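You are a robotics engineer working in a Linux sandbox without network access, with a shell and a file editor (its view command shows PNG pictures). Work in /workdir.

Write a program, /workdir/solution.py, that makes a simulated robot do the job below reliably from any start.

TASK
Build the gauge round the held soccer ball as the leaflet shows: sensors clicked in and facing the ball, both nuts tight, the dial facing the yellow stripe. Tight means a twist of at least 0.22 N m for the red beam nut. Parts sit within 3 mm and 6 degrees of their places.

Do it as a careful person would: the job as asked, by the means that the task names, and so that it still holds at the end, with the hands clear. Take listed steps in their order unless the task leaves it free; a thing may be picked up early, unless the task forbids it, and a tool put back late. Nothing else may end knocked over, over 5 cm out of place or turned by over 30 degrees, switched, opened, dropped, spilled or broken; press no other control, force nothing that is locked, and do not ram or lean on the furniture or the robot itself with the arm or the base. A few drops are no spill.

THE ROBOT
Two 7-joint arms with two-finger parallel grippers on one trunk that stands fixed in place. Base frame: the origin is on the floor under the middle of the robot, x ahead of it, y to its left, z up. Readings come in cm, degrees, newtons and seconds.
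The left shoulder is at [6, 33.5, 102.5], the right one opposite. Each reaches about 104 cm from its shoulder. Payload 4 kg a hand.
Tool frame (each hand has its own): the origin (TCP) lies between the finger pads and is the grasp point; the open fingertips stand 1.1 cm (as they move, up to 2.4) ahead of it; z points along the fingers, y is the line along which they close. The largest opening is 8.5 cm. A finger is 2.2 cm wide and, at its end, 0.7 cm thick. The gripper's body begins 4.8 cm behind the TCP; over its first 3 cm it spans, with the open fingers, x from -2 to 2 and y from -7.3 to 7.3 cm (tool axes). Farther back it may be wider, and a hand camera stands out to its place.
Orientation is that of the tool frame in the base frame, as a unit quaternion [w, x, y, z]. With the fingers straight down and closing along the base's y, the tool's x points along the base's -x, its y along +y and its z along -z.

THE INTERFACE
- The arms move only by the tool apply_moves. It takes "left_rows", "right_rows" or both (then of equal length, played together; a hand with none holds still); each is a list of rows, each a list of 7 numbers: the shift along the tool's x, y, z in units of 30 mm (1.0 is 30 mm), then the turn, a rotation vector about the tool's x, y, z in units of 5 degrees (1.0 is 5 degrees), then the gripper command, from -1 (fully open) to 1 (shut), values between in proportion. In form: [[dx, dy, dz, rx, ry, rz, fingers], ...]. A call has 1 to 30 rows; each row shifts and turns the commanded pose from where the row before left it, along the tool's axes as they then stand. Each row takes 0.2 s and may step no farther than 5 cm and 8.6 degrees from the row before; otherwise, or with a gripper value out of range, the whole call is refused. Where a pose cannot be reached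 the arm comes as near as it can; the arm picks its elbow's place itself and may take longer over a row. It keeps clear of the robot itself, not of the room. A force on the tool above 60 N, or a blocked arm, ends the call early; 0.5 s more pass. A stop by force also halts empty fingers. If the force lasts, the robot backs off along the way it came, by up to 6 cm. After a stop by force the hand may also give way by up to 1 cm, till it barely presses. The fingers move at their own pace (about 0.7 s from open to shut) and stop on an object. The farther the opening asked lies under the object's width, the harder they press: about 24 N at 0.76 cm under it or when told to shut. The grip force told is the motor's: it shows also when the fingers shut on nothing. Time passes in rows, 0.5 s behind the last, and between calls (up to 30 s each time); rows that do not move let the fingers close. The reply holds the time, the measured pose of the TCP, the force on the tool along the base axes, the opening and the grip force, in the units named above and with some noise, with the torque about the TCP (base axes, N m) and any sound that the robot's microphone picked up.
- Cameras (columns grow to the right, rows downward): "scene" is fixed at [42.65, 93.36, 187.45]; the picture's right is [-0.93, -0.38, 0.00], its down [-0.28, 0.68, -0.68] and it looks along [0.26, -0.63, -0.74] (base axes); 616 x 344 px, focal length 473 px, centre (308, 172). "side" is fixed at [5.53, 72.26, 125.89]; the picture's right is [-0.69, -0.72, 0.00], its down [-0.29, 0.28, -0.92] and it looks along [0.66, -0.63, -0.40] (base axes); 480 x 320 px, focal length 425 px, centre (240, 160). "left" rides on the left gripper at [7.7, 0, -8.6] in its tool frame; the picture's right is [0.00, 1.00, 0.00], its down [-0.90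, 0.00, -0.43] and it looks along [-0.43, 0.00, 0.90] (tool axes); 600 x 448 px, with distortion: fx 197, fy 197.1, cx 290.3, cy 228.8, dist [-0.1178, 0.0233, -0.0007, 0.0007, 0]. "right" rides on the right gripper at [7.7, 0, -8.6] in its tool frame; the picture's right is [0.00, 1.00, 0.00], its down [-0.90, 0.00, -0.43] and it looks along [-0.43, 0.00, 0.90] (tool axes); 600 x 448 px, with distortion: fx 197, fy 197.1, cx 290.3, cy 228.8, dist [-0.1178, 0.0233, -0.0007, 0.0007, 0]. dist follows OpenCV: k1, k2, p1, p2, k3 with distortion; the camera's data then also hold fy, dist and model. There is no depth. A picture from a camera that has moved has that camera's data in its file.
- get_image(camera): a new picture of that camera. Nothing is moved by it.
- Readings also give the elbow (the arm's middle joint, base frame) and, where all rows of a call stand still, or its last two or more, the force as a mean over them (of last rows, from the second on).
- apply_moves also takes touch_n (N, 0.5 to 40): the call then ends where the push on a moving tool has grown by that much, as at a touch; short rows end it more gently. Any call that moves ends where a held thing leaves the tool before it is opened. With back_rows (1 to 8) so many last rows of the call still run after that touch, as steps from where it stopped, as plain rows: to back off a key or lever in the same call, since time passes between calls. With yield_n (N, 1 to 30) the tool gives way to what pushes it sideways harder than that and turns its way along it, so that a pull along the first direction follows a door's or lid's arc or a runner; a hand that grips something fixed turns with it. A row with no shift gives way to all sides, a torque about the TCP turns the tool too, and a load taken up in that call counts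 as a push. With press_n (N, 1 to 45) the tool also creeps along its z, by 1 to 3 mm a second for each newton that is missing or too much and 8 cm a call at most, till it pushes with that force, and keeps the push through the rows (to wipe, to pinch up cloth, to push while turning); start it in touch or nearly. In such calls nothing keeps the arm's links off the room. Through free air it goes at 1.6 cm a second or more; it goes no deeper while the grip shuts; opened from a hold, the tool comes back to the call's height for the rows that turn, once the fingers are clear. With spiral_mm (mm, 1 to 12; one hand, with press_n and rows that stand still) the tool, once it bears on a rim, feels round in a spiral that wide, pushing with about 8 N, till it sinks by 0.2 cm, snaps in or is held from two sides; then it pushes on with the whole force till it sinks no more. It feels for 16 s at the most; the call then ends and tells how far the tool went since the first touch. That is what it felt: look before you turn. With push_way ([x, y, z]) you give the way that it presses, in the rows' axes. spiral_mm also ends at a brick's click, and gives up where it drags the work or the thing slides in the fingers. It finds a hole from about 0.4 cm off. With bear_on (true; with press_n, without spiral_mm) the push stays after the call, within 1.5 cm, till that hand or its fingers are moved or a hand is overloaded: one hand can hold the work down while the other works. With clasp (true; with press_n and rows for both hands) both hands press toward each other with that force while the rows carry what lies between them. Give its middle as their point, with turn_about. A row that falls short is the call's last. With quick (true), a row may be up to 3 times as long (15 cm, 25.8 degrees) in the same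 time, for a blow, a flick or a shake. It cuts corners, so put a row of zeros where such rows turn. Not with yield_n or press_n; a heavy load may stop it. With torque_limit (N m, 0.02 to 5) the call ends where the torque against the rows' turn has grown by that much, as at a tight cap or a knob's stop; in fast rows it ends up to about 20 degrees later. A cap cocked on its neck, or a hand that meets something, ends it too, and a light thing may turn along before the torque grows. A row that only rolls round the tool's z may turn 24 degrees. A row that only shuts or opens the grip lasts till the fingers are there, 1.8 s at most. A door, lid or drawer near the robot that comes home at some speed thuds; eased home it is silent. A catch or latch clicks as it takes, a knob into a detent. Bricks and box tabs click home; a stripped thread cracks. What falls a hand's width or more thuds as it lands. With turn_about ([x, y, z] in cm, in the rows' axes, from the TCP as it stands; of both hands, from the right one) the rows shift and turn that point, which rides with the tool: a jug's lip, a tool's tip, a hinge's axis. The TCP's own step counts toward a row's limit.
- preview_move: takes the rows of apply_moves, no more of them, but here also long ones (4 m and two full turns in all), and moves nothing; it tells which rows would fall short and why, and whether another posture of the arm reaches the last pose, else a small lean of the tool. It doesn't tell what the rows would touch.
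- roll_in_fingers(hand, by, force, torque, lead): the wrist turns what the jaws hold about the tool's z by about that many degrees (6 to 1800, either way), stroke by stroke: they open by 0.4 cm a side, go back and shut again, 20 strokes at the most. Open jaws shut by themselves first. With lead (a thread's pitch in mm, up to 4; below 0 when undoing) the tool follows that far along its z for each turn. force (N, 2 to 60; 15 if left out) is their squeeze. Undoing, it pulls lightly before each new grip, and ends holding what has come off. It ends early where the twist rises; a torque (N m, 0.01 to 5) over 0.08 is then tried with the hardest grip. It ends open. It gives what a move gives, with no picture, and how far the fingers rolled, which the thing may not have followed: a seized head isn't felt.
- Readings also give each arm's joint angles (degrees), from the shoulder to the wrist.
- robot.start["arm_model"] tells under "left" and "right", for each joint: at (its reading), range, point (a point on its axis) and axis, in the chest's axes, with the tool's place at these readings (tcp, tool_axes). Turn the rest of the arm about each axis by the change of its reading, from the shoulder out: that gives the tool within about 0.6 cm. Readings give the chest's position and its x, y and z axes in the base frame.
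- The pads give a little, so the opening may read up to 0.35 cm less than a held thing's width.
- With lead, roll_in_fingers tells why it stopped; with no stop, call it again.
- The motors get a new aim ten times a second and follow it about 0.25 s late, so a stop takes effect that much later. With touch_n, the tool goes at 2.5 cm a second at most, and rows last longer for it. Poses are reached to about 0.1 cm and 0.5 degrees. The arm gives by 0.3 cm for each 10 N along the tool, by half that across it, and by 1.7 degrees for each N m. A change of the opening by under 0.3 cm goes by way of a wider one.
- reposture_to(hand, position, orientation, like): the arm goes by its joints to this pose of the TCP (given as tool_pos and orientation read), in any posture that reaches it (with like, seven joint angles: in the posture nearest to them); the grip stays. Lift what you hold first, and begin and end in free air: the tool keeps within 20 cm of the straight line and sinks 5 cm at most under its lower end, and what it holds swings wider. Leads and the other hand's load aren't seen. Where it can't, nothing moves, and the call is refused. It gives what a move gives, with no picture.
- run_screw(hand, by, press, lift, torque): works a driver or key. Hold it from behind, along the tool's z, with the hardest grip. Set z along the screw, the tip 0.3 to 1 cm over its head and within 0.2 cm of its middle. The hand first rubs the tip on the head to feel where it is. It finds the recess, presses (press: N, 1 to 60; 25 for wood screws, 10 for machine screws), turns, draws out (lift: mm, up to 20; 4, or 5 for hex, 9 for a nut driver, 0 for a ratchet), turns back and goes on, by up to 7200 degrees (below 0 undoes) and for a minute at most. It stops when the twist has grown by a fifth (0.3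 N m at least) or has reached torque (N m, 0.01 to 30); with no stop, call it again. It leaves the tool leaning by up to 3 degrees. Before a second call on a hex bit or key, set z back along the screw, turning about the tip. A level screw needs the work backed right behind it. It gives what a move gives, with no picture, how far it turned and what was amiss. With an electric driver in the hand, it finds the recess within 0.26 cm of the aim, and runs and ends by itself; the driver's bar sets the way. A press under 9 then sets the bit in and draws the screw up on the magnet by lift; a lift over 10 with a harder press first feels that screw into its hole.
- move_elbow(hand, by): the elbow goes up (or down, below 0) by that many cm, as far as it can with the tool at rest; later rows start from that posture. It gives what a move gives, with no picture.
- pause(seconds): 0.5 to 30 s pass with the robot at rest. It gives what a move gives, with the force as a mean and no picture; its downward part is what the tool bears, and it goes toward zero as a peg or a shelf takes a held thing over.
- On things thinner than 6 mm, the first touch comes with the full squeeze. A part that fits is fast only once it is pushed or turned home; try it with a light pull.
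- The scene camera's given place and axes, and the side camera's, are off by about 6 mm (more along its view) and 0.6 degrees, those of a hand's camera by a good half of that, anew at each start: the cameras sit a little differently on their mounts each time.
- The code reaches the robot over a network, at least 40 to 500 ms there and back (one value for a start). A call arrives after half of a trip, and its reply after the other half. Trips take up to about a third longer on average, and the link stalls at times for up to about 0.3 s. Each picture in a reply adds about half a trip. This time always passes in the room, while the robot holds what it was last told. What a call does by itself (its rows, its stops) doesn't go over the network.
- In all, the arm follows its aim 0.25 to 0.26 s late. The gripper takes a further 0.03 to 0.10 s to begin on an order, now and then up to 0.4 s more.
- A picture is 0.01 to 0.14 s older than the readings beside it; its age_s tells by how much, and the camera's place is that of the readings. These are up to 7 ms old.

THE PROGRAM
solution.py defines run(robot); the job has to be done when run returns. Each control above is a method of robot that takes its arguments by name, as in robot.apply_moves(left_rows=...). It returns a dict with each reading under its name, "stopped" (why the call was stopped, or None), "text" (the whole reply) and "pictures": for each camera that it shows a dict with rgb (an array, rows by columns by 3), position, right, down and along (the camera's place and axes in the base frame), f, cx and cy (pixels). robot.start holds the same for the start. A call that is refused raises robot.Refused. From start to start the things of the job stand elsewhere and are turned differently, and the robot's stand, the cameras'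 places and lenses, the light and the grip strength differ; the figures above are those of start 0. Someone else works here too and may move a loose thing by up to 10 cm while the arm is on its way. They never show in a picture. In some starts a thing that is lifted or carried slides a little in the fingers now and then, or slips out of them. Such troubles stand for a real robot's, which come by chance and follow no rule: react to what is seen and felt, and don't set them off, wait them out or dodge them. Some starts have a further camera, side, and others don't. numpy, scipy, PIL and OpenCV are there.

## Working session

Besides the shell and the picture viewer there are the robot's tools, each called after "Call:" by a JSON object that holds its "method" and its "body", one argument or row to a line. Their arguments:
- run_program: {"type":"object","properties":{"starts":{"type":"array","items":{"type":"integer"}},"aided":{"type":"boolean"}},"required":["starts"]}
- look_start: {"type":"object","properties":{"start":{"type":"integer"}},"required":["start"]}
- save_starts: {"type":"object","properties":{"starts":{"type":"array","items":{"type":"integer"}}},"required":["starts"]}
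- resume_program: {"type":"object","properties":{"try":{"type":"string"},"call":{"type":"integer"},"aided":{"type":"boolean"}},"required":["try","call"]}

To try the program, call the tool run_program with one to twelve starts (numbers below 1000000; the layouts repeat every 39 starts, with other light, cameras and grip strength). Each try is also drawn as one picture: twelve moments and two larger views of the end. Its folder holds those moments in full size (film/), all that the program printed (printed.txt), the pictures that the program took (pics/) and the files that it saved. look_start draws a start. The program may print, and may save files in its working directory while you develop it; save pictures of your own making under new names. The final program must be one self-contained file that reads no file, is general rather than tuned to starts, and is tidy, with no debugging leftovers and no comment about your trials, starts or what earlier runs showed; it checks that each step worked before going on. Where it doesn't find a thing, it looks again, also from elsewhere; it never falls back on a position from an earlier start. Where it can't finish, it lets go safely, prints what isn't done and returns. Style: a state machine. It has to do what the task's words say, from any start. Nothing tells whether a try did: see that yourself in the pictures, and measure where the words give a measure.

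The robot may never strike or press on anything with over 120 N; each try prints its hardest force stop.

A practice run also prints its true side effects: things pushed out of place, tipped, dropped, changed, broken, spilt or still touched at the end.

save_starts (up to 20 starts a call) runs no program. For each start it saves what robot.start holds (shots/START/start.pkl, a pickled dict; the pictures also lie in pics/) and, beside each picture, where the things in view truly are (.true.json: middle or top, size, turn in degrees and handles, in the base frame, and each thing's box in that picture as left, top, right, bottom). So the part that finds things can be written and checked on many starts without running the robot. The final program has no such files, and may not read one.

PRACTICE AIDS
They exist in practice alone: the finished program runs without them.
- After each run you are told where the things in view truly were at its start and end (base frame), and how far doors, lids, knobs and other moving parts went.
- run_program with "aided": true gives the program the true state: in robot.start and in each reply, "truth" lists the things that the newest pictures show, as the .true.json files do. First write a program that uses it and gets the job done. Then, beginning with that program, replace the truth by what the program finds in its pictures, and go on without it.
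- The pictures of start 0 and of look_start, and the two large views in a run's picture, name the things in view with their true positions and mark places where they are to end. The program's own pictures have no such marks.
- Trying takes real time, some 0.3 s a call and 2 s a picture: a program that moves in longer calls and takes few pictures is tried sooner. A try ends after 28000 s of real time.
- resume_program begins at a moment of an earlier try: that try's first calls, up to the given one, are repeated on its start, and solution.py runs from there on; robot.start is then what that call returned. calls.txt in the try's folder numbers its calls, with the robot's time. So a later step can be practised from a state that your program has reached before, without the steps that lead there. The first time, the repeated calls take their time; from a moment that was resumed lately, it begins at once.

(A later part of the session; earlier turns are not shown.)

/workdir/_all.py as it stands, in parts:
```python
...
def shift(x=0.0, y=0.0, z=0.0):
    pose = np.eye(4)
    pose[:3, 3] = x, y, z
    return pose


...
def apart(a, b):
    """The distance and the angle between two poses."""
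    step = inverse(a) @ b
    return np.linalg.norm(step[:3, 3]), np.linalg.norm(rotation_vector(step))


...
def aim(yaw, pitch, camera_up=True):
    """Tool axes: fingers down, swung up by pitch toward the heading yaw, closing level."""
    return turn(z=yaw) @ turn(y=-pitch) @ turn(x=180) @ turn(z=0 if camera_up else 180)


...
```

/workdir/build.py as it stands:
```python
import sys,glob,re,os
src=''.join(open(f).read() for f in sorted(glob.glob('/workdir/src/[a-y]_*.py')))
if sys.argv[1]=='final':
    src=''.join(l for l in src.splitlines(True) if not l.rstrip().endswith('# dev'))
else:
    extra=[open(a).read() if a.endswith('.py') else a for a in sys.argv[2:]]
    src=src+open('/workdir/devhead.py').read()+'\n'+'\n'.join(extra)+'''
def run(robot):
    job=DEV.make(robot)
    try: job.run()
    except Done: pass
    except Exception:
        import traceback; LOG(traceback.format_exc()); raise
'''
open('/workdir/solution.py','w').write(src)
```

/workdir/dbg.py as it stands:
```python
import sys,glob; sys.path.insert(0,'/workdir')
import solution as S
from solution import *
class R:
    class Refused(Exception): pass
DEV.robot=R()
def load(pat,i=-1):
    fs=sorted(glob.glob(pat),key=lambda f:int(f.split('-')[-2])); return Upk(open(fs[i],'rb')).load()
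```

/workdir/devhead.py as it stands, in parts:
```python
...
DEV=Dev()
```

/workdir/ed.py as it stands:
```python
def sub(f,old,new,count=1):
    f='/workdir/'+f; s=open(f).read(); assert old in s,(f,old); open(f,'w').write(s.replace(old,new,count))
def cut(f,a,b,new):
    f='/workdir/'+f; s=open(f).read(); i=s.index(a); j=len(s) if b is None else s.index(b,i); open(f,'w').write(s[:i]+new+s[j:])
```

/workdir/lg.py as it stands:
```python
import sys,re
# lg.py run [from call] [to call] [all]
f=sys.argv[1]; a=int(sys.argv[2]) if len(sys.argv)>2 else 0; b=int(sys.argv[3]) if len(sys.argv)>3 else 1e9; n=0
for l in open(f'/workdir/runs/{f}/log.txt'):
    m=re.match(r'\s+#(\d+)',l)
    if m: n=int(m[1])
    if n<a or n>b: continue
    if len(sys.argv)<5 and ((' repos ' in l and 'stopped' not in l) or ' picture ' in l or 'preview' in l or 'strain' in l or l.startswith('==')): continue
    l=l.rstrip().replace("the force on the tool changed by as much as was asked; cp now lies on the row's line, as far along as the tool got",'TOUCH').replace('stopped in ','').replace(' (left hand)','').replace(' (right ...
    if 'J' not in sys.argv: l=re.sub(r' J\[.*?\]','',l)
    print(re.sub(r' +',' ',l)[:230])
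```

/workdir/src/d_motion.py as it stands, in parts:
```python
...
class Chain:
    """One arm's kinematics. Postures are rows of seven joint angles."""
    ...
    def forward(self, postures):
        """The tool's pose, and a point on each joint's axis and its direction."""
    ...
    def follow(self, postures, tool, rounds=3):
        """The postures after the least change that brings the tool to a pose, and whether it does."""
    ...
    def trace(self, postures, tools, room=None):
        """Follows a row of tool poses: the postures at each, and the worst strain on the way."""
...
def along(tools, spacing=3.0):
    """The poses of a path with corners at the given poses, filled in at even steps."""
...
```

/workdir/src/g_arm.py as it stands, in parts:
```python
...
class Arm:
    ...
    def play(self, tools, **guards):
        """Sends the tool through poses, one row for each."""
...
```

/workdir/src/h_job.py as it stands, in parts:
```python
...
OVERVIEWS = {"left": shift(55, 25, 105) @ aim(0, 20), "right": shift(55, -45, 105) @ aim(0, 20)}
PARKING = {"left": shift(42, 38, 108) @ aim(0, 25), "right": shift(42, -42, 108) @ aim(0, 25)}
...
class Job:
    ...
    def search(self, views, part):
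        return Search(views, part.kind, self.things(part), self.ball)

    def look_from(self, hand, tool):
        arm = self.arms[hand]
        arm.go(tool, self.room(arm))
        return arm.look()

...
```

```bash
cd /workdir; cat > t17.py <<'E'
from dbg import *
rec,d=pickle.load(open('runs/013_start0/rec.pkl','rb'))
C=Chain.__new__(Chain); C.__dict__.update(d)
def null(q):
    now,P,A=C.forward(q[None]); J=np.concatenate([np.cross(A,now[:,None,:3,3]-P),30*A],2)[0].T
    n=np.linalg.svd(J)[2][-1]; return n*np.sign(n[2])
for q,T,rows,q1,T1 in rec:
    p=C.trace(q[None],rows)[0][-1,0]; n=null((q+q1)/2)
    print(len(rows),q.round(),(q1-q).round(1),'null move %.2f'%((q1-p)@n),'n',n.round(2),'n.(q0-q) %.1f  n.(-q) %.1f'%(n@(rec[0][0]-q),n@-q))
E
python3 t17.py | cut -c1-220; tail -22 runs/013_start0/log.txt | grep -v '#'
```

```text
1 [  0.  17. -35.  76.   9.  90. 146.] [-2.7 -0.9  0.4  1.1 -0.7 -0.4  3. ] null move -0.00 n [ 0.51 -0.12  0.78  0.02 -0.25 -0.04  0.24] n.(q0-q) 0.0  n.(-q) -1.2
1 [ -2.  16. -34.  77.   9.  90. 149.] [-2.5 -0.8  0.5  1.  -0.5 -0.4  2.9] null move 0.02 n [ 0.52 -0.12  0.78  0.02 -0.24 -0.03  0.23] n.(q0-q) 0.1  n.(-q) -0.5
1 [ -5.  15. -34.  78.   8.  90. 152.] [-2.4 -0.7  0.6  0.6 -0.5 -0.1  2.8] null move 0.04 n [ 0.53 -0.11  0.78  0.02 -0.23 -0.03  0.22] n.(q0-q) 0.2  n.(-q) 0.3
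1 [ -7.  14. -33.  78.   8.  90. 154.] [-2.6 -0.7  0.7  0.7 -0.5 -0.2  3.2] null move 0.05 n [ 0.54 -0.11  0.78  0.02 -0.22 -0.03  0.21] n.(q0-q) 0.4  n.(-q) 1.2
1 [-10.  14. -33.  79.   7.  89. 158.] [-2.5 -0.4  0.6  0.6 -0.4 -0.3  3.1] null move -0.11 n [ 0.55 -0.1   0.78  0.02 -0.21 -0.02  0.21] n.(q0-q) 0.6  n.(-q) 1.9
1 [-12.  13. -32.  80.   7.  89. 161.] [-2.3 -0.2  0.8  0.1 -0.2  0.   3. ] null move 0.02 n [ 0.56 -0.1   0.77  0.02 -0.2  -0.02  0.2 ] n.(q0-q) 0.9  n.(-q) 2.6
1 [-15.  13. -31.  80.   7.  89. 164.] [-2.2 -0.3  0.8  0.5 -0.3 -0.2  2.9] null move 0.07 n [ 0.56 -0.1   0.77  0.02 -0.2  -0.02  0.2 ] n.(q0-q) 1.0  n.(-q) 3.0
1 [-17.  13. -30.  80.   6.  89. 167.] [-2.   0.   0.7 -0.2 -0.2  0.   2.8] null move -0.00 n [ 0.56 -0.09  0.77  0.02 -0.19 -0.02  0.19] n.(q0-q) 1.1  n.(-q) 3.3
1 [-19.  13. -30.  80.   6.  89. 170.] [ 0.1  0.4 -1.2 -0.4  1.6  0.4  6.2] null move -0.03 n [ 0.56 -0.1   0.77  0.02 -0.2  -0.02  0.2 ] n.(q0-q) 1.0  n.(-q) 3.2
1 [-19.  13. -31.  80.   8.  89. 176.] [-13.8   4.3 -23.   -0.3   8.8   1.3  -0.3] null move -27.87 n [ 0.5  -0.15  0.78  0.02 -0.25 -0.05  0.24] n.(q0-q) -1.8  n.(-q) -2.6
1 [-32.  17. -54.  80.  16.  90. 175.] [ -6.    4.9 -14.9  -0.1   8.    2.5  -0.2] null move -17.75 n [ 0.35 -0.25  0.75  0.01 -0.34 -0.12  0.34] n.(q0-q) 18.4  n.(-q) 12.2
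1 [-38.  22. -69.  79.  24.  93. 175.] [ -1.9   5.5 -11.2   0.2   8.    3.5   0.1] null move -13.92 n [ 0.18 -0.34  0.69  0.   -0.4  -0.21  0.41] n.(q0-q) 27.2  n.(-q) 19.7
1 [-40.  28. -80.  80.  32.  96. 175.] [ 0.1  6.  -9.9  0.4  7.7  4.6  0. ] null move -13.19 n [ 0.03 -0.39  0.63  0.   -0.42 -0.3   0.43] n.(q0-q) 32.8  n.(-q) 28.7
1 [-40.  34. -90.  80.  40. 101. 175.] [  1.6   6.7 -10.2   0.8   8.    6.    0.1] null move -14.23 n [-0.09 -0.41  0.57 -0.   -0.41 -0.38  0.43] n.(q0-q) 38.8  n.(-q) 41.2
1 [ -39.   40. -100.   81.   48.  107.  175.] [ 3.6  7.2 -9.3  0.6  7.8  8.   0.1] null move -15.04 n [-0.19 -0.42  0.53 -0.   -0.39 -0.45  0.41] n.(q0-q) 47.5  n.(-q) 58.3
1 [ -35.   48. -110.   81.   56.  115.  176.] [ 1.3  2.1 -2.9  0.5  2.4  2.5  0. ] null move -4.71 n [-0.23 -0.41  0.51 -0.01 -0.36 -0.49  0.38] n.(q0-q) 60.1  n.(-q) 76.9
1 [ -34.   50. -112.   82.   58.  118.  176.] [ 0.   0.   0.1  0.3 -0.2 -0.2 -0.3] null move 0.09 n [-0.25 -0.4   0.51 -0.01 -0.36 -0.5   0.38] n.(q0-q) 64.2  n.(-q) 82.1
1 [ -34.   50. -112.   82.   58.  117.  175.] [ 0.   0.1 -0.2  0.1  0.1  0.   0.4] null move -0.01 n [-0.25 -0.4   0.51 -0.01 -0.36 -0.5   0.38] n.(q0-q) 63.9  n.(-q) 81.8
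1 [ -34.   50. -112.   82.   58.  117.  176.] [-0.2 -0.1 -0.2  0.9  0.3 -0.4 -0.1] null move 0.89 n [-0.25 -0.4   0.5  -0.01 -0.35 -0.5   0.38] n.(q0-q) 63.6  n.(-q) 81.8
1 [ -34.   50. -113.   83.   59.  117.  176.] [-0.2  0.  -0.3  0.2  0.   0.   0.3] null move 2.55 n [-0.25 -0.41  0.5  -0.01 -0.35 -0.5   0.38] n.(q0-q) 63.1  n.(-q) 81.5
1 [ -34.   50. -113.   83.   59.  117.  176.] [ 0.4  0.6 -0.6  0.3  0.3  0.5 -0.6] null move 2.60 n [-0.26 -0.41  0.5  -0.01 -0.35 -0.51  0.38] n.(q0-q) 62.7  n.(-q) 81.1
1 [ -34.   50. -114.   84.   59.  118.  175.] [ 0.   0.1 -0.1  0.   0.1  0.   0.4] null move 5.20 n [-0.26 -0.4   0.5  -0.01 -0.35 -0.51  0.38] n.(q0-q) 63.7  n.(-q) 82.3
1 [ -34.   50. -114.   84.   59.  118.  176.] [ 0.1 -0.1  0.   0.6  0.1 -0.1  0. ] null move 7.16 n [-0.26 -0.41  0.5  -0.01 -0.34 -0.51  0.38] n.(q0-q) 63.5  n.(-q) 82.2
1 [ -34.   50. -114.   84.   59.  117.  176.] [-0.2  0.1 -0.3  0.5  0.1 -0.3  0.1] null move 8.71 n [-0.26 -0.41  0.49 -0.01 -0.34 -0.51  0.38] n.(q0-q) 63.1  n.(-q) 81.9
1 [ -34.   50. -114.   85.   59.  117.  176.] [-0.1  0.  -0.2  0.2  0.  -0.1  0.2] null move 9.71 n [-0.27 -0.41  0.49 -0.01 -0.34 -0.52  0.38] n.(q0-q) 62.7  n.(-q) 81.6
1 [ -34.   50. -114.   85.   59.  117.  176.] [ 0.3  0.5 -0.6  0.3  0.4  0.5 -0.6] null move 10.10 n [-0.27 -0.41  0.49 -0.01 -0.34 -0.52  0.38] n.(q0-q) 62.3  n.(-q) 81.4
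1 [ -34.   51. -115.   85.   60.  118.  175.] [ 0.   0.1 -0.1  0.1  0.   0.   0.4] null move 12.10 n [-0.27 -0.41  0.49 -0.01 -0.33 -0.52  0.38] n.(q0-q) 63.3  n.(-q) 82.5
1 [ -34.   51. -115.   85.   60.  118.  176.] [-0.2 -0.1 -0.2  0.7  0.1 -0.3 -0.2] null move 12.24 n [-0.27 -0.41  0.48 -0.01 -0.33 -0.52  0.38] n.(q0-q) 62.9  n.(-q) 82.2
1 [ -34.   51. -115.   86.   60.  117.  176.] [ 0.   0.1 -0.1  0.2  0.1  0.   0.3] null move 12.70 n [-0.28 -0.41  0.48 -0.01 -0.33 -0.52  0.38] n.(q0-q) 62.5  n.(-q) 81.9
1 [ -34.   51. -115.   86.   60.  117.  176.] [ 0.   0.  -0.1  0.2 -0.1 -0.1 -0.1] null move 12.10 n [-0.28 -0.41  0.48 -0.01 -0.33 -0.52  0.38] n.(q0-q) 62.3  n.(-q) 81.7
1 [ -34.   51. -115.   86.   60.  117.  176.] [ 0.2  0.5 -0.9  0.9  0.7  0.3 -0.6] null move 11.40 n [-0.28 -0.41  0.47 -0.01 -0.32 -0.53  0.38] n.(q0-q) 61.7  n.(-q) 81.4
1 [ -34.   52. -116.   87.   60.  117.  175.] [ 0.1  0.1  0.2 -0.1  0.2  0.   0.1] null move 10.74 n [-0.29 -0.41  0.47 -0.01 -0.32 -0.53  0.37] n.(q0-q) 62.8  n.(-q) 83.2
1 [ -34.   52. -116.   87.   61.  117.  175.] [ 0.   0.2  0.1  0.   0.2 -0.1  0.1] null move 8.52 n [-0.28 -0.41  0.47 -0.01 -0.32 -0.53  0.37] n.(q0-q) 63.2  n.(-q) 84.2
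1 [ -34.   52. -116.   87.   61.  117.  175.] [-0.1  0.2  0.1  0.2  0.2 -0.2  0.1] null move 6.22 n [-0.28 -0.41  0.48 -0.01 -0.32 -0.53  0.37] n.(q0-q) 63.5  n.(-q) 85.0
1 [ -34.   52. -116.   88.   61.  117.  175.] [ 0.4 -0.1  0.5 -0.1  0.4  0.1  0.1] null move 3.81 n [-0.28 -0.41  0.48 -0.01 -0.33 -0.54  0.37] n.(q0-q) 63.9  n.(-q) 86.1
1 [ -33.   52. -115.   87.   61.  117.  176.] [ 0.   0.2  0.1  0.   0.2 -0.1  0.2] null move 1.28 n [-0.27 -0.41  0.48 -0.01 -0.33 -0.54  0.36] n.(q0-q) 64.4  n.(-q) 87.3
1 [ -33.   52. -115.   87.   62.  117.  176.] [ 0.   0.2  0.1  0.   0.2 -0.1  0.1] null move -1.10 n [-0.27 -0.41  0.48 -0.01 -0.33 -0.54  0.36] n.(q0-q) 64.7  n.(-q) 88.2
1 [ -33.   52. -115.   87.   62.  117.  176.] [ 0.2 -0.1  0.5  0.2  0.4  0.   0.1] null move -3.88 n [-0.27 -0.41  0.48 -0.01 -0.33 -0.54  0.36] n.(q0-q) 65.2  n.(-q) 89.3
1 [ -33.   52. -115.   88.   62.  117.  176.] [ 0.4  0.8 -0.6  0.   0.6  0.6 -0.3] null move -8.40 n [-0.27 -0.41  0.48 -0.01 -0.33 -0.54  0.35] n.(q0-q) 65.3  n.(-q) 90.3
1 [ -33.   53. -115.   88.   63.  118.  176.] [-0.1  0.2  0.3 -0.1  0.4 -0.2  0.3] null move -9.58 n [-0.27 -0.41  0.48 -0.01 -0.33 -0.54  0.35] n.(q0-q) 67.1  n.(-q) 93.1
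1 [ -33.   53. -115.   88.   63.  117.  176.] [ 1.4 -2.2  4.7  2.1 -1.7 -3.  -1.3] null move -6.64 n [-0.25 -0.42  0.49 -0.01 -0.33 -0.54  0.35] n.(q0-q) 67.8  n.(-q) 93.5
1 [ -31.   51. -110.   90.   62.  114.  175.] [ 1.8 -2.3  5.4  1.2 -2.  -3.  -0.2] null move -7.76 n [-0.21 -0.44  0.49 -0.   -0.32 -0.54  0.36] n.(q0-q) 65.0  n.(-q) 88.9
1 [ -30.   49. -105.   91.   60.  111.  174.] [ 3.1  0.   2.6  1.3 -0.2 -0.2 -2.1] null move -14.22 n [-0.17 -0.45  0.5  -0.   -0.32 -0.53  0.37] n.(q0-q) 61.2  n.(-q) 84.1
1 [ -26.   49. -102.   92.   59.  111.  172.] [ 3.5  0.2  2.9  0.7 -0.3 -0.1 -2.2] null move -16.88 n [-0.14 -0.45  0.52 -0.   -0.31 -0.53  0.37] n.(q0-q) 62.2  n.(-q) 85.1
1 [-23.  49. -99.  93.  59. 111. 170.] [ 3.7 -1.9  6.4  0.4 -1.7 -2.5 -0.2] null move -13.68 n [-0.09 -0.46  0.54 -0.   -0.31 -0.52  0.37] n.(q0-q) 64.1  n.(-q) 86.5
1 [-19.  47. -93.  93.  57. 109. 170.] [ 3.5  0.6  2.6  1.   0.3 -0.1 -2.2] null move -19.81 n [-0.04 -0.46  0.56 -0.   -0.3  -0.51  0.37] n.(q0-q) 60.1  n.(-q) 82.5
1 [-16.  48. -90.  94.  58. 108. 168.] [ 3.8  1.2  2.9 -0.5  0.   0.6 -1.6] null move -21.08 n [-0.01 -0.45  0.57 -0.   -0.3  -0.5   0.36] n.(q0-q) 60.9  n.(-q) 83.9
1 [-12.  49. -87.  94.  58. 109. 166.] [-1.6 -2.7 -3.1  3.3  0.1  0.   2.1] null move -22.70 n [-0.01 -0.46  0.56 -0.   -0.28 -0.51  0.36] n.(q0-q) 60.0  n.(-q) 82.7
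1 [-14.  46. -90.  97.  58. 109. 168.] [-2.5 -2.3 -4.   3.7 -0.1 -0.5  2.1] null move -23.72 n [-0.06 -0.47  0.53 -0.   -0.26 -0.53  0.38] n.(q0-q) 56.6  n.(-q) 77.9
1 [-16.  44. -94. 101.  58. 109. 170.] [-2.6 -2.2 -4.5  3.2 -0.3 -0.1  2.3] null move -23.02 n [-0.12 -0.49  0.49 -0.   -0.23 -0.55  0.4 ] n.(q0-q) 51.8  n.(-q) 70.7
1 [-19.  42. -99. 104.  57. 108. 173.] [-3.  -1.9 -5.3  2.8  0.   0.3  2.7] null move -21.30 n [-0.19 -0.49  0.43 -0.   -0.21 -0.56  0.42] n.(q0-q) 45.1  n.(-q) 60.9
1 [ -22.   40. -104.  107.   57.  109.  175.] [-1.6  1.6 -8.   2.4  0.7  3.9  0.1] null move -25.60 n [-0.29 -0.49  0.35 -0.   -0.17 -0.58  0.43] n.(q0-q) 35.4  n.(-q) 47.4
1 [ -23.   41. -112.  109.   58.  113.  175.] [-0.2  1.5 -7.4  2.3  0.2  4.2 -0.1] null move -24.95 n [-0.38 -0.46  0.28 -0.   -0.11 -0.59  0.45] n.(q0-q) 29.5  n.(-q) 36.5
1 [ -24.   43. -120.  111.   58.  117.  175.] [-0.7 -0.3 -1.5  0.6 -0.4  0.2  0.2] null move -17.16 n [-0.43 -0.44  0.24 -0.   -0.07 -0.59  0.46] n.(q0-q) 27.3  n.(-q) 30.4
1 [ -24.   42. -121.  112.   58.  117.  176.] [ 0.2 -1.5  2.7 -2.3 -1.5  0.4  0.1] null move -19.52 n [-0.43 -0.44  0.24 -0.   -0.08 -0.58  0.47] n.(q0-q) 26.8  n.(-q) 27.6
1 [ -24.   41. -118.  110.   56.  118.  176.] [ 0.1 -1.6  3.  -2.1 -1.5  0.1 -0.2] null move -22.72 n [-0.41 -0.45  0.26 -0.   -0.09 -0.57  0.48] n.(q0-q) 28.1  n.(-q) 26.7
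1 [ -24.   39. -116.  108.   55.  118.  175.] [ 0.  -0.4  1.1 -0.9 -0.8  0.3 -0.7] null move -27.92 n [-0.39 -0.46  0.28 -0.   -0.1  -0.56  0.49] n.(q0-q) 28.4  n.(-q) 25.3
1 [ -24.   39. -114.  107.   54.  118.  175.] [ 0.1 -0.7  1.4 -1.1 -0.8  0.   0.2] null move -30.12 n [-0.37 -0.46  0.29 -0.   -0.1  -0.55  0.5 ] n.(q0-q) 29.6  n.(-q) 25.3
1 [ -24.   38. -113.  106.   53.  118.  175.] [-0.5 -0.8  1.4 -0.9 -0.6 -0.3  0.4] null move -32.21 n [-0.36 -0.47  0.3  -0.   -0.11 -0.54  0.51] n.(q0-q) 30.2  n.(-q) 25.2
1 [ -24.   38. -112.  105.   53.  118.  175.] [ 0.3 -0.2  0.9 -0.7 -0.6  0.3 -0.5] null move -36.63 n [-0.35 -0.47  0.31 -0.   -0.12 -0.53  0.51] n.(q0-q) 30.0  n.(-q) 24.3
1 [ -24.   37. -111.  104.   52.  118.  175.] [-0.6 -0.9  1.2 -0.5 -0.6 -0.5  0.6] null move -33.95 n [-0.34 -0.47  0.32 -0.   -0.12 -0.53  0.51] n.(q0-q) 31.0  n.(-q) 24.6
1 [ -25.   36. -110.  104.   51.  117.  175.] [ 0.5 -0.1  1.2 -1.  -0.5  0.4 -0.5] null move -31.03 n [-0.32 -0.48  0.34 -0.   -0.13 -0.52  0.52] n.(q0-q) 30.7  n.(-q) 23.8
1 [ -24.   36. -108.  102.   51.  118.  175.] [-3.   0.3 -3.4  0.2 -2.9 -3.2 -3.4] null move -25.49 n [-0.34 -0.47  0.33 -0.   -0.14 -0.51  0.53] n.(q0-q) 29.5  n.(-q) 19.4
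1 [ -27.   37. -112.  103.   48.  115.  172.] [-3.3  0.8 -3.8  0.9 -2.4 -3.6 -3.6] null move -21.30 n [-0.38 -0.46  0.29 -0.   -0.15 -0.49  0.54] n.(q0-q) 24.9  n.(-q) 9.6
1 [ -30.   37. -116.  104.   46.  111.  168.] [-3.8  0.5 -4.   1.5 -2.4 -4.  -3.2] null move -17.89 n [-0.43 -0.44  0.25 -0.   -0.17 -0.47  0.55] n.(q0-q) 19.9  n.(-q) -0.4
1 [ -34.   38. -120.  105.   43.  107.  165.] [-2.8  1.3 -3.5  1.6 -1.8 -4.  -4.1] null move -15.69 n [-0.47 -0.43  0.21 -0.   -0.19 -0.45  0.56] n.(q0-q) 14.3  n.(-q) -10.2
1 [ -37.   39. -123.  107.   41.  103.  161.] [-3.3  1.9 -4.1  2.7 -1.3 -4.6 -4.4] null move -12.06 n [-0.5  -0.4   0.19 -0.   -0.21 -0.43  0.57] n.(q0-q) 10.9  n.(-q) -16.7
1 [ -40.   41. -127.  109.   40.   98.  156.] [-2.6  2.1 -3.6  2.9 -0.8 -4.6 -4.1] null move -7.58 n [-0.52 -0.38  0.17 -0.   -0.23 -0.42  0.57] n.(q0-q) 8.0  n.(-q) -22.0
1 [ -43.   43. -131.  112.   39.   94.  152.] [-2.4  1.9 -2.9  3.1 -0.6 -5.1 -4.5] null move -1.85 n [-0.54 -0.36  0.16 -0.   -0.24 -0.41  0.57] n.(q0-q) 6.4  n.(-q) -25.5
1 [ -45.   45. -134.  115.   39.   89.  148.] [-3.5  1.6 -3.4  4.  -0.3 -6.3 -4.3] null move 3.74 n [-0.55 -0.34  0.14 -0.   -0.26 -0.41  0.58] n.(q0-q) 4.5  n.(-q) -29.3
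1 [ -49.   47. -137.  119.   38.   82.  143.] [-2.3  2.3 -3.1  4.1  0.4 -5.7 -4.6] null move 6.59 n [-0.56 -0.31  0.13 -0.   -0.28 -0.4   0.58] n.(q0-q) 1.8  n.(-q) -33.8
1 [ -51.   49. -140.  124.   39.   77.  139.] [-2.   1.8 -2.   4.5  0.9 -6.7 -5.1] null move 8.06 n [-0.55 -0.29  0.13 -0.   -0.3  -0.4   0.59] n.(q0-q) 1.8  n.(-q) -35.1
1 [ -53.   51. -142.  128.   40.   70.  134.] [ 1.2  0.6 -1.4 -0.3  2.5  3.5  4.9] null move 13.65 n [-0.56 -0.27  0.13 -0.   -0.29 -0.42  0.58] n.(q0-q) 1.0  n.(-q) -34.0
1 [ -52.   51. -144.  128.   42.   74.  138.] [ 0.7  0.6 -1.3 -0.1  1.9  3.   5.9] null move 18.63 n [-0.57 -0.27  0.13 -0.   -0.26 -0.45  0.56] n.(q0-q) -0.7  n.(-q) -30.7
1 [ -51.   52. -145.  128.   44.   76.  144.] [ 1.   0.6 -1.7  0.3  2.3  3.2  4.9] null move 19.32 n [-0.58 -0.26  0.14 -0.   -0.23 -0.47  0.55] n.(q0-q) -3.5  n.(-q) -29.1
1 [ -50.   53. -146.  128.   46.   80.  149.] [ 0.9  1.6 -2.1  0.7  2.2  3.4  5.7] null move 20.60 n [-0.59 -0.25  0.14 -0.   -0.19 -0.5   0.53] n.(q0-q) -4.9  n.(-q) -25.9
1 [ -49.   54. -149.  129.   49.   83.  155.] [ 0.3  0.5 -1.9  0.8  1.9  2.5  5.3] null move 21.65 n [-0.6  -0.23  0.15 -0.   -0.15 -0.52  0.52] n.(q0-q) -6.3  n.(-q) -23.2
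20 [ -49.   55. -150.  129.   50.   86.  160.] [ 0.  -0.1  0.1  0.   0.  -0.1 -0.1] null move 20.11 n [-0.61 -0.22  0.15 -0.   -0.14 -0.53  0.51] n.(q0-q) -8.1  n.(-q) -23.2
9 [ -49.   55. -150.  129.   50.   86.  160.] [ 30.8  15.2  15.3 -18.2  29.9  29.2  15.1] null move 7.47 n [-0.52 -0.3   0.29 -0.01 -0.14 -0.65  0.35] n.(q0-q) 17.3  n.(-q) 41.7
7 [ -18.   70. -135.  111.   80.  115.  175.] [ 17.3 -15.9  34.3   5.5  -2.4 -15.3 -17.8] null move 20.94 n [-0.31 -0.45  0.4  -0.01 -0.21 -0.69  0.17] n.(q0-q) 84.4  n.(-q) 145.1
7 [  -1.   54. -101.  117.   78.   99.  158.] [-32.2 -10.7 -39.   28.3  -4.6  -8.2  17.4] null move -29.46 n [-0.42 -0.45  0.23 -0.   -0.06 -0.71  0.23] n.(q0-q) 39.9  n.(-q) 87.6
8 [ -33.   43. -140.  145.   73.   91.  175.] [  8.5  -7.1  31.6 -42.5 -22.5  26.2   0.7] null move -23.01 n [-0.52 -0.42  0.12 -0.   -0.06 -0.62  0.39] n.(q0-q) -0.6  n.(-q) 11.2
10 [ -25.   36. -108.  102.   51.  117.  176.] [-28.8  14.8 -34.3  25.2 -11.  -46.9 -42. ] null move -21.47 n [-0.48 -0.41  0.19 -0.   -0.21 -0.48  0.53] n.(q0-q) 16.1  n.(-q) -1.6
5 [ -53.   51. -142.  128.   40.   70.  134.] [ 4.8  4.  -7.6  1.5 10.8 15.2 26.9] null move 20.06 n [-0.58 -0.25  0.14 -0.   -0.22 -0.47  0.55] n.(q0-q) -3.3  n.(-q) -29.1
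20 [ -49.   55. -150.  129.   51.   86.  160.] [ 0.  -0.1  0.1  0.   0.  -0.1 -0.2] null move 20.39 n [-0.6  -0.23  0.15 -0.   -0.14 -0.53  0.51] n.(q0-q) -7.0  n.(-q) -21.4
[ -48.6   54.8 -150.   129.2   50.7   85.6  160.3] [ -15.2   65.1 -161.8  129.5   51.   116.4  131.6] [ 27.18 -59.65 126.91] [ 42.24 -44.61 120.16]
[ -15.2   65.  -161.8  129.5   51.   116.3  131.6]
[ -32.3   60.3 -155.3  129.3   52.5  100.6  146.6]
[ -32.3   60.3 -155.3  129.3   52.5  100.6  146.6] [ -54.1   52.7 -149.2  129.1   49.    81.2  164.7] [ 35.66 -53.97 123.44] [ 24.18 -60.83 128.31]
[ -54.    52.8 -149.2  129.1   49.1   81.3  164.6]
[ -50.5   53.9 -150.1  129.1   49.8   84.3  161.6]
[ -50.5   53.9 -150.1  129.1   49.8   84.3  161.6] [ -62.9   49.3 -147.9  129.    45.8   74.3  172.2] [ 26.44 -60.48 127.33] [ 18.62 -62.02 130.33]
[ -62.8   49.3 -147.9  129.    45.8   74.3  172.2]
[ -48.6   54.5 -149.9  129.3   50.7   85.5  160.3]
```

```bash
cd /workdir; cat > x1.py <<'E'
def script(job):
    a=job.arms['left']; rec=[]
    job.look_from('right',PARKING['right']); job.look_from('left',OVERVIEWS['left'])
    M=lambda x,y,z,yaw,p: shift(x,y+10,z+8)@aim(yaw,p)
    W=[M(48,14,98,-10,30),M(54,22,88,-15,40),M(70,38,92,-80,35),M(60,30,95,-30,10),M(72,28,89,-90,60),M(63,34,98,-90,60),M(56,18,85,30,60),M(70,10,95,0,80),M(60,30,90,40,10),M(55,15,97,0,20)]
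    for mode in (30,3):
        for w in W:
            rows=along([a.aimed,w],2.0)[1:]
            for i in range(0,len(rows),mode):
                q=a.posture; T=a.aimed; a.play(rows[i:i+mode]); rec.append((q,T,rows[i:i+mode],a.posture,a.tool))
                if apart(a.aimed,a.tool)[0]>.3 or apart(a.aimed,a.tool)[1]>1: a.aimed=a.tool
    pickle.dump((rec,a.chain.__dict__),open('rec.pkl','wb'))
DEV.script=script
E
python3 build.py dev x1.py
```

```text
(no output)
```

Call:
{"method": "run_program", "body": {
  "starts": [0],
  "aided": true
}}

```text
start 0: the program crashed; ended at 58 s after 25 calls; force stops 0; side effects: none; picture: runs/014_start0/film.png
truly, at the start (base frame, cm): profile post middle [73.0, 17.1, 75.5], turned -82.0 degrees; square spacer middle [83.0, -36.9, 77.0], turned -119.0 degrees; sensor carrier middle [68.0, -40.7, 75.3], turned -87.0 degrees; profile post middle [69.0, 26.9, 75.5], turned -89.0 degrees; square spacer middle [81.5, -43.5, 77.0], turned -100.0 degrees; sensor carrier middle [70.0, -55.1, 75.3], turned -115.0 degrees; gauge beam middle [72.7, 34.2, 74.8], turned 4.0 degrees; gauge bush middle [58.8, -3.8, 75.2], turned -112.0 degrees; dial gauge middle [57.2, -49.9, 80.4], turned -94.0 degrees; distance sensor middle [58.1, -37.8, 79.3], turned -94.0 degrees; red beam nut middle [54.3, 12.2, 74.9], turned -88.0 degrees; distance sensor middle [57.7, -43.3, 79.3], turned -94.0 degrees; red beam nut middle [55.6, -29.2, 74.9], turned -75.0 degrees; soccer ball middle [71.8, -9.8, 90.1], turned 150.0 degrees
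truly, at the end (base frame, cm): profile post middle [73.0, 17.1, 75.5], turned -82.0 degrees; square spacer middle [83.0, -36.9, 77.0], turned -119.0 degrees; sensor carrier middle [68.0, -40.7, 75.3], turned -87.0 degrees; profile post middle [69.0, 26.9, 75.5], turned -89.0 degrees; square spacer middle [81.5, -43.5, 77.0], turned -100.0 degrees; sensor carrier middle [70.0, -55.1, 75.3], turned -115.0 degrees; gauge beam middle [72.7, 34.2, 74.8], turned 4.0 degrees; gauge bush middle [58.8, -3.8, 75.2], turned -112.0 degrees; dial gauge middle [57.2, -49.9, 80.4], turned -94.0 degrees; distance sensor middle [58.1, -37.8, 79.3], turned -94.0 degrees; red beam nut middle [54.3, 12.2, 74.9], turned -88.0 degrees; distance sensor middle [57.7, -43.3, 79.3], turned -94.0 degrees; red beam nut middle [55.6, -29.2, 74.9], turned -75.0 degrees; gauge block middle [57.7, -43.8, 76.1], turned -94.0 degrees
Traceback (most recent call last):
  File "solution.py", line 2001, in run
    try: job.run()
         ~~~~~~~^^
  File "solution.py", line 1639, in run
    state = DEV.begin(self, state)  # dev
  File "solution.py", line 1930, in begin
    if s.script: s.script(job); return getattr(job,s.then) if s.then else None
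                 ~~~~~~~~^^^^^
  File "solution.py", line 1994, in script
    q=a.posture; T=a.aimed; a.play(rows[i:i+mode]); rec.append((q,T,rows[i:i+mode],a.posture,a.tool))
                            ~~~~~~^^^^^^^^^^^^^^^^
  File "solution.py", line 1479, in play
    stopped = self.call("apply_moves", **self.rows_to(path), **guards)
  File "solution.py", line 1449, in call
    reply = getattr(self.robot, control)(**arguments)
Refused: row 1 steps farther than a row can; nothing moved
```

```bash
cd /workdir; cat > t17.py <<'E'
from dbg import *
rec,d=pickle.load(open('runs/014_start0/rec.pkl','rb'))
C=Chain.__new__(Chain); C.__dict__.update(d)
def null(q):
    now,P,A=C.forward(q[None]); J=np.concatenate([np.cross(A,now[:,None,:3,3]-P),30*A],2)[0].T
    n=np.linalg.svd(J)[2][-1]; return n*np.sign(n[2])
for q,T,rows,q1,T1 in rec:
    p=C.trace(q[None],rows)[0][-1,0]; n=null(q1)
    print(len(rows),q1.round().astype(int),'null %.1f'%((q1-p)@n),'n',n.round(1),'err %.1f %.1f'%apart(T1,rows[-1]))
E
python3 t17.py | cut -c1-220
```

```text
Traceback (most recent call last):
  File "/workdir/t17.py", line 2, in <module>
    rec,d=pickle.load(open('runs/014_start0/rec.pkl','rb'))
                      ~~~~^^^^^^^^^^^^^^^^^^^^^^^^^^^^^^^^
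FileNotFoundError: [Errno 2] No such file or directory: 'runs/014_start0/rec.pkl'
```

```bash
cd /workdir; python3 lg.py 014_start0 0 100 J | grep "#" | sed 's/F\[.*w8[^ ]*//' ; python3 - <<'E'
from ed import *
sub('x1.py','''            rows=along([a.aimed,w],2.0)[1:]
            for i in range(0,len(rows),mode):
                q=a.posture; T=a.aimed; a.play(rows[i:i+mode]); rec.append((q,T,rows[i:i+mode],a.posture,a.tool))
''','''            for k in range(9):
                if apart(a.aimed,w)[0]<.4 and apart(a.aimed,w)[1]<1.5: break
                rows=along([a.aimed,w],2.0)[1:][:mode]
                q=a.posture; T=a.aimed; a.play(rows); rec.append((q,T,rows,a.posture,a.tool)); pickle.dump((rec,a.chain.__dict__),open('rec.pkl','wb'))
''')
E
```

```text
 #3 t8.0 r apply30 p[ 41.98 -42. 107.98]  J[-35 -8 -11 112 -14 53 29]
 #4 picture right
 #6 t16.1 l apply30 p[ 54.99 25.06 104.95]  J[8 13 -4 95 6 53 -15]
 #7 picture left
 #8 t18.3 l apply4 p[ 48.04 24.07 105.98]  J[6 -2 -6 114 2 38 -3]
 #9 t20.9 l apply8 p[54.02 32. 95.89]  J[-40 16 -38 127 -51 5 71]
 #10 t24.5 l apply12 p[69.94 47.93 99.85]  J[-32 66 -28 16 -10 106 96]
 #11 t27.1 l apply7 p[ 59.98 40.07 103.09]  J[-18 28 -11 74 -1 71 39]
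 #12 t30.1 l apply10 p[71.77 38.13 97.14]  J[-27 81 -37 4 -22 113 97]
 #13 t32.4 l apply7 p[ 62.88 43.88 106.08]  J[-42 65 -39 31 -23 110 101]
 #14 t38.4 l apply15 p[56.08 27.99 93.08]  J[-8 54 -65 128 -71 -99 34]
 #15 t41.2 l apply10 p[ 69.97 19.89 103.02]  J[-18 52 -60 121 -29 -79 50]
 #16 t44.6 l apply12 p[59.9 39.92 97.89]  J[-40 49 -74 80 -124 -82 107]
 #17 t47.3 l apply9 p[ 54.8 24.97 105.17]  J[-39 41 -92 93 -122 -77 123]
 #18 t48.9 l apply3 p[ 49.7 24.19 105.68]  J[-52 38 -104 108 -120 -68 121]
 #19 t49.9 l apply1 p[ 47.95 24.01 105.91]  J[-56 38 -109 113 -119 -66 120]
 #20 t51.5 l apply3 p[ 50.31 26.96 102.26]  J[-60 43 -106 119 -109 -59 119]
 #21 t53.0 l apply3 p[52.47 29.95 98.47]  J[-62 49 -100 124 -97 -52 118]
 #22 t54.2 l apply2 p[54.11 31.87 96.14]  J[-64 53 -96 126 -88 -48 118]
 #23 t55.9 l apply3 p[58.02 35.8 97.1 ]  J[-66 71 -106 111 -100 -60 160]
 #24 t57.4 l apply3 p[60.25 38.26 97.61]  J[-56 90 -127 100 -94 -88 176]
 state = DEV.begin(self state) # dev
```

```bash
cd /workdir; cat > t17.py <<'E'
from dbg import *
import re
st=pickle.load(open('shots/0/start.pkl','rb')); C=Chain(st,'left')
Q=[np.array(eval(re.search(r' J(\[.*?\])',l)[1]),float) for l in open('runs/014_start0/log.txt') if re.search(r'#\d+ t[\d.]+ l apply',l)]
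def null(q):
    now,P,A=C.forward(q[None]); J=np.concatenate([np.cross(A,now[:,None,:3,3]-P),30*A],2)[0].T
    n=np.linalg.svd(J)[2][-1]; return n*np.sign(n[2])
for q,q1 in zip(Q,Q[1:]):
    T,T1=C.forward(np.array([q,q1]))[0]; rows=along([T,T1],1.0)[1:]
    p=q[None]
    for r in rows: p=C.follow(p,r,4)[0]
    p=p[0]; print(q1.astype(int),'pred',p.round().astype(int),'null %.1f'%((q1-p)@null(q1)),'elbow',C.forward(np.array([q1,p]))[1][:,3].round().ravel())
E
python3 t17.py
```

```text
[  6  -2  -6 114   2  38  -3] pred [  6  -2  -6 114   2  38  -3] null -0.2 elbow [  5.  34. 145.   5.  34. 145.]
[-40  16 -38 127 -51   5  71] pred [-30  14 -26 127 -69   9  88] null -28.8 elbow [ 14.  41. 143.  14.  39. 143.]
[-32  66 -28  16 -10 106  96] pred [-32  66 -27  16 -11 106  96] null -1.4 elbow [ 38.  54. 120.  38.  54. 120.]
[-18  28 -11  74  -1  71  39] pred [-18  28 -12  74  -1  71  39] null 1.1 elbow [ 25.  40. 140.  24.  40. 140.]
[-27  81 -37   4 -22 113  97] pred [-27  81 -37   4 -22 113  97] null 0.1 elbow [ 43.  52. 109.  43.  52. 110.]
[-42  65 -39  31 -23 110 101] pred [-42  65 -39  31 -23 110 101] null -0.0 elbow [ 34.  59. 121.  34.  59. 121.]
[ -8  54 -65 128 -71 -99  34] pred [ -12   67  -80  128  -66 -116   41] null 27.7 elbow [ 39.  39. 128.  43.  42. 119.]
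[-18  52 -60 121 -29 -79  50] pred [-18  52 -60 121 -29 -79  50] null -0.4 elbow [ 37.  44. 129.  37.  44. 129.]
[ -40   49  -74   80 -124  -82  107] pred [ -40   50  -75   80 -123  -83  106] null 2.4 elbow [ 29.  54. 131.  30.  54. 130.]
[ -39   41  -92   93 -122  -77  123] pred [ -39   40  -91   93 -123  -76  123] null -1.2 elbow [ 26.  51. 135.  26.  51. 135.]
[ -52   38 -104  108 -120  -68  121] pred [ -52   38 -104  108 -120  -68  121] null 0.4 elbow [ 21.  54. 136.  21.  54. 136.]
[ -56   38 -109  113 -119  -66  120] pred [ -56   38 -109  113 -119  -66  120] null -0.3 elbow [ 19.  55. 136.  19.  55. 136.]
[ -60   43 -106  119 -109  -59  119] pred [ -60   43 -106  119 -109  -59  119] null -0.4 elbow [ 19.  58. 134.  19.  58. 134.]
[ -62   49 -100  124  -97  -52  118] pred [ -62   49 -100  124  -97  -52  118] null 0.2 elbow [ 20.  61. 131.  20.  61. 130.]
[-64  53 -96 126 -88 -48 118] pred [-64  53 -96 126 -88 -49 118] null 0.8 elbow [ 19.  63. 128.  20.  64. 128.]
[ -66   71 -106  111 -100  -60  160] pred [ -68   65 -100  111 -105  -52  163] null -13.3 elbow [ 21.  70. 117.  19.  69. 121.]
[ -56   90 -127  100  -94  -88  176] pred [ -64   76 -108  100 -108  -66  181] null -36.3 elbow [ 28.  69. 103.  22.  70. 113.]
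```

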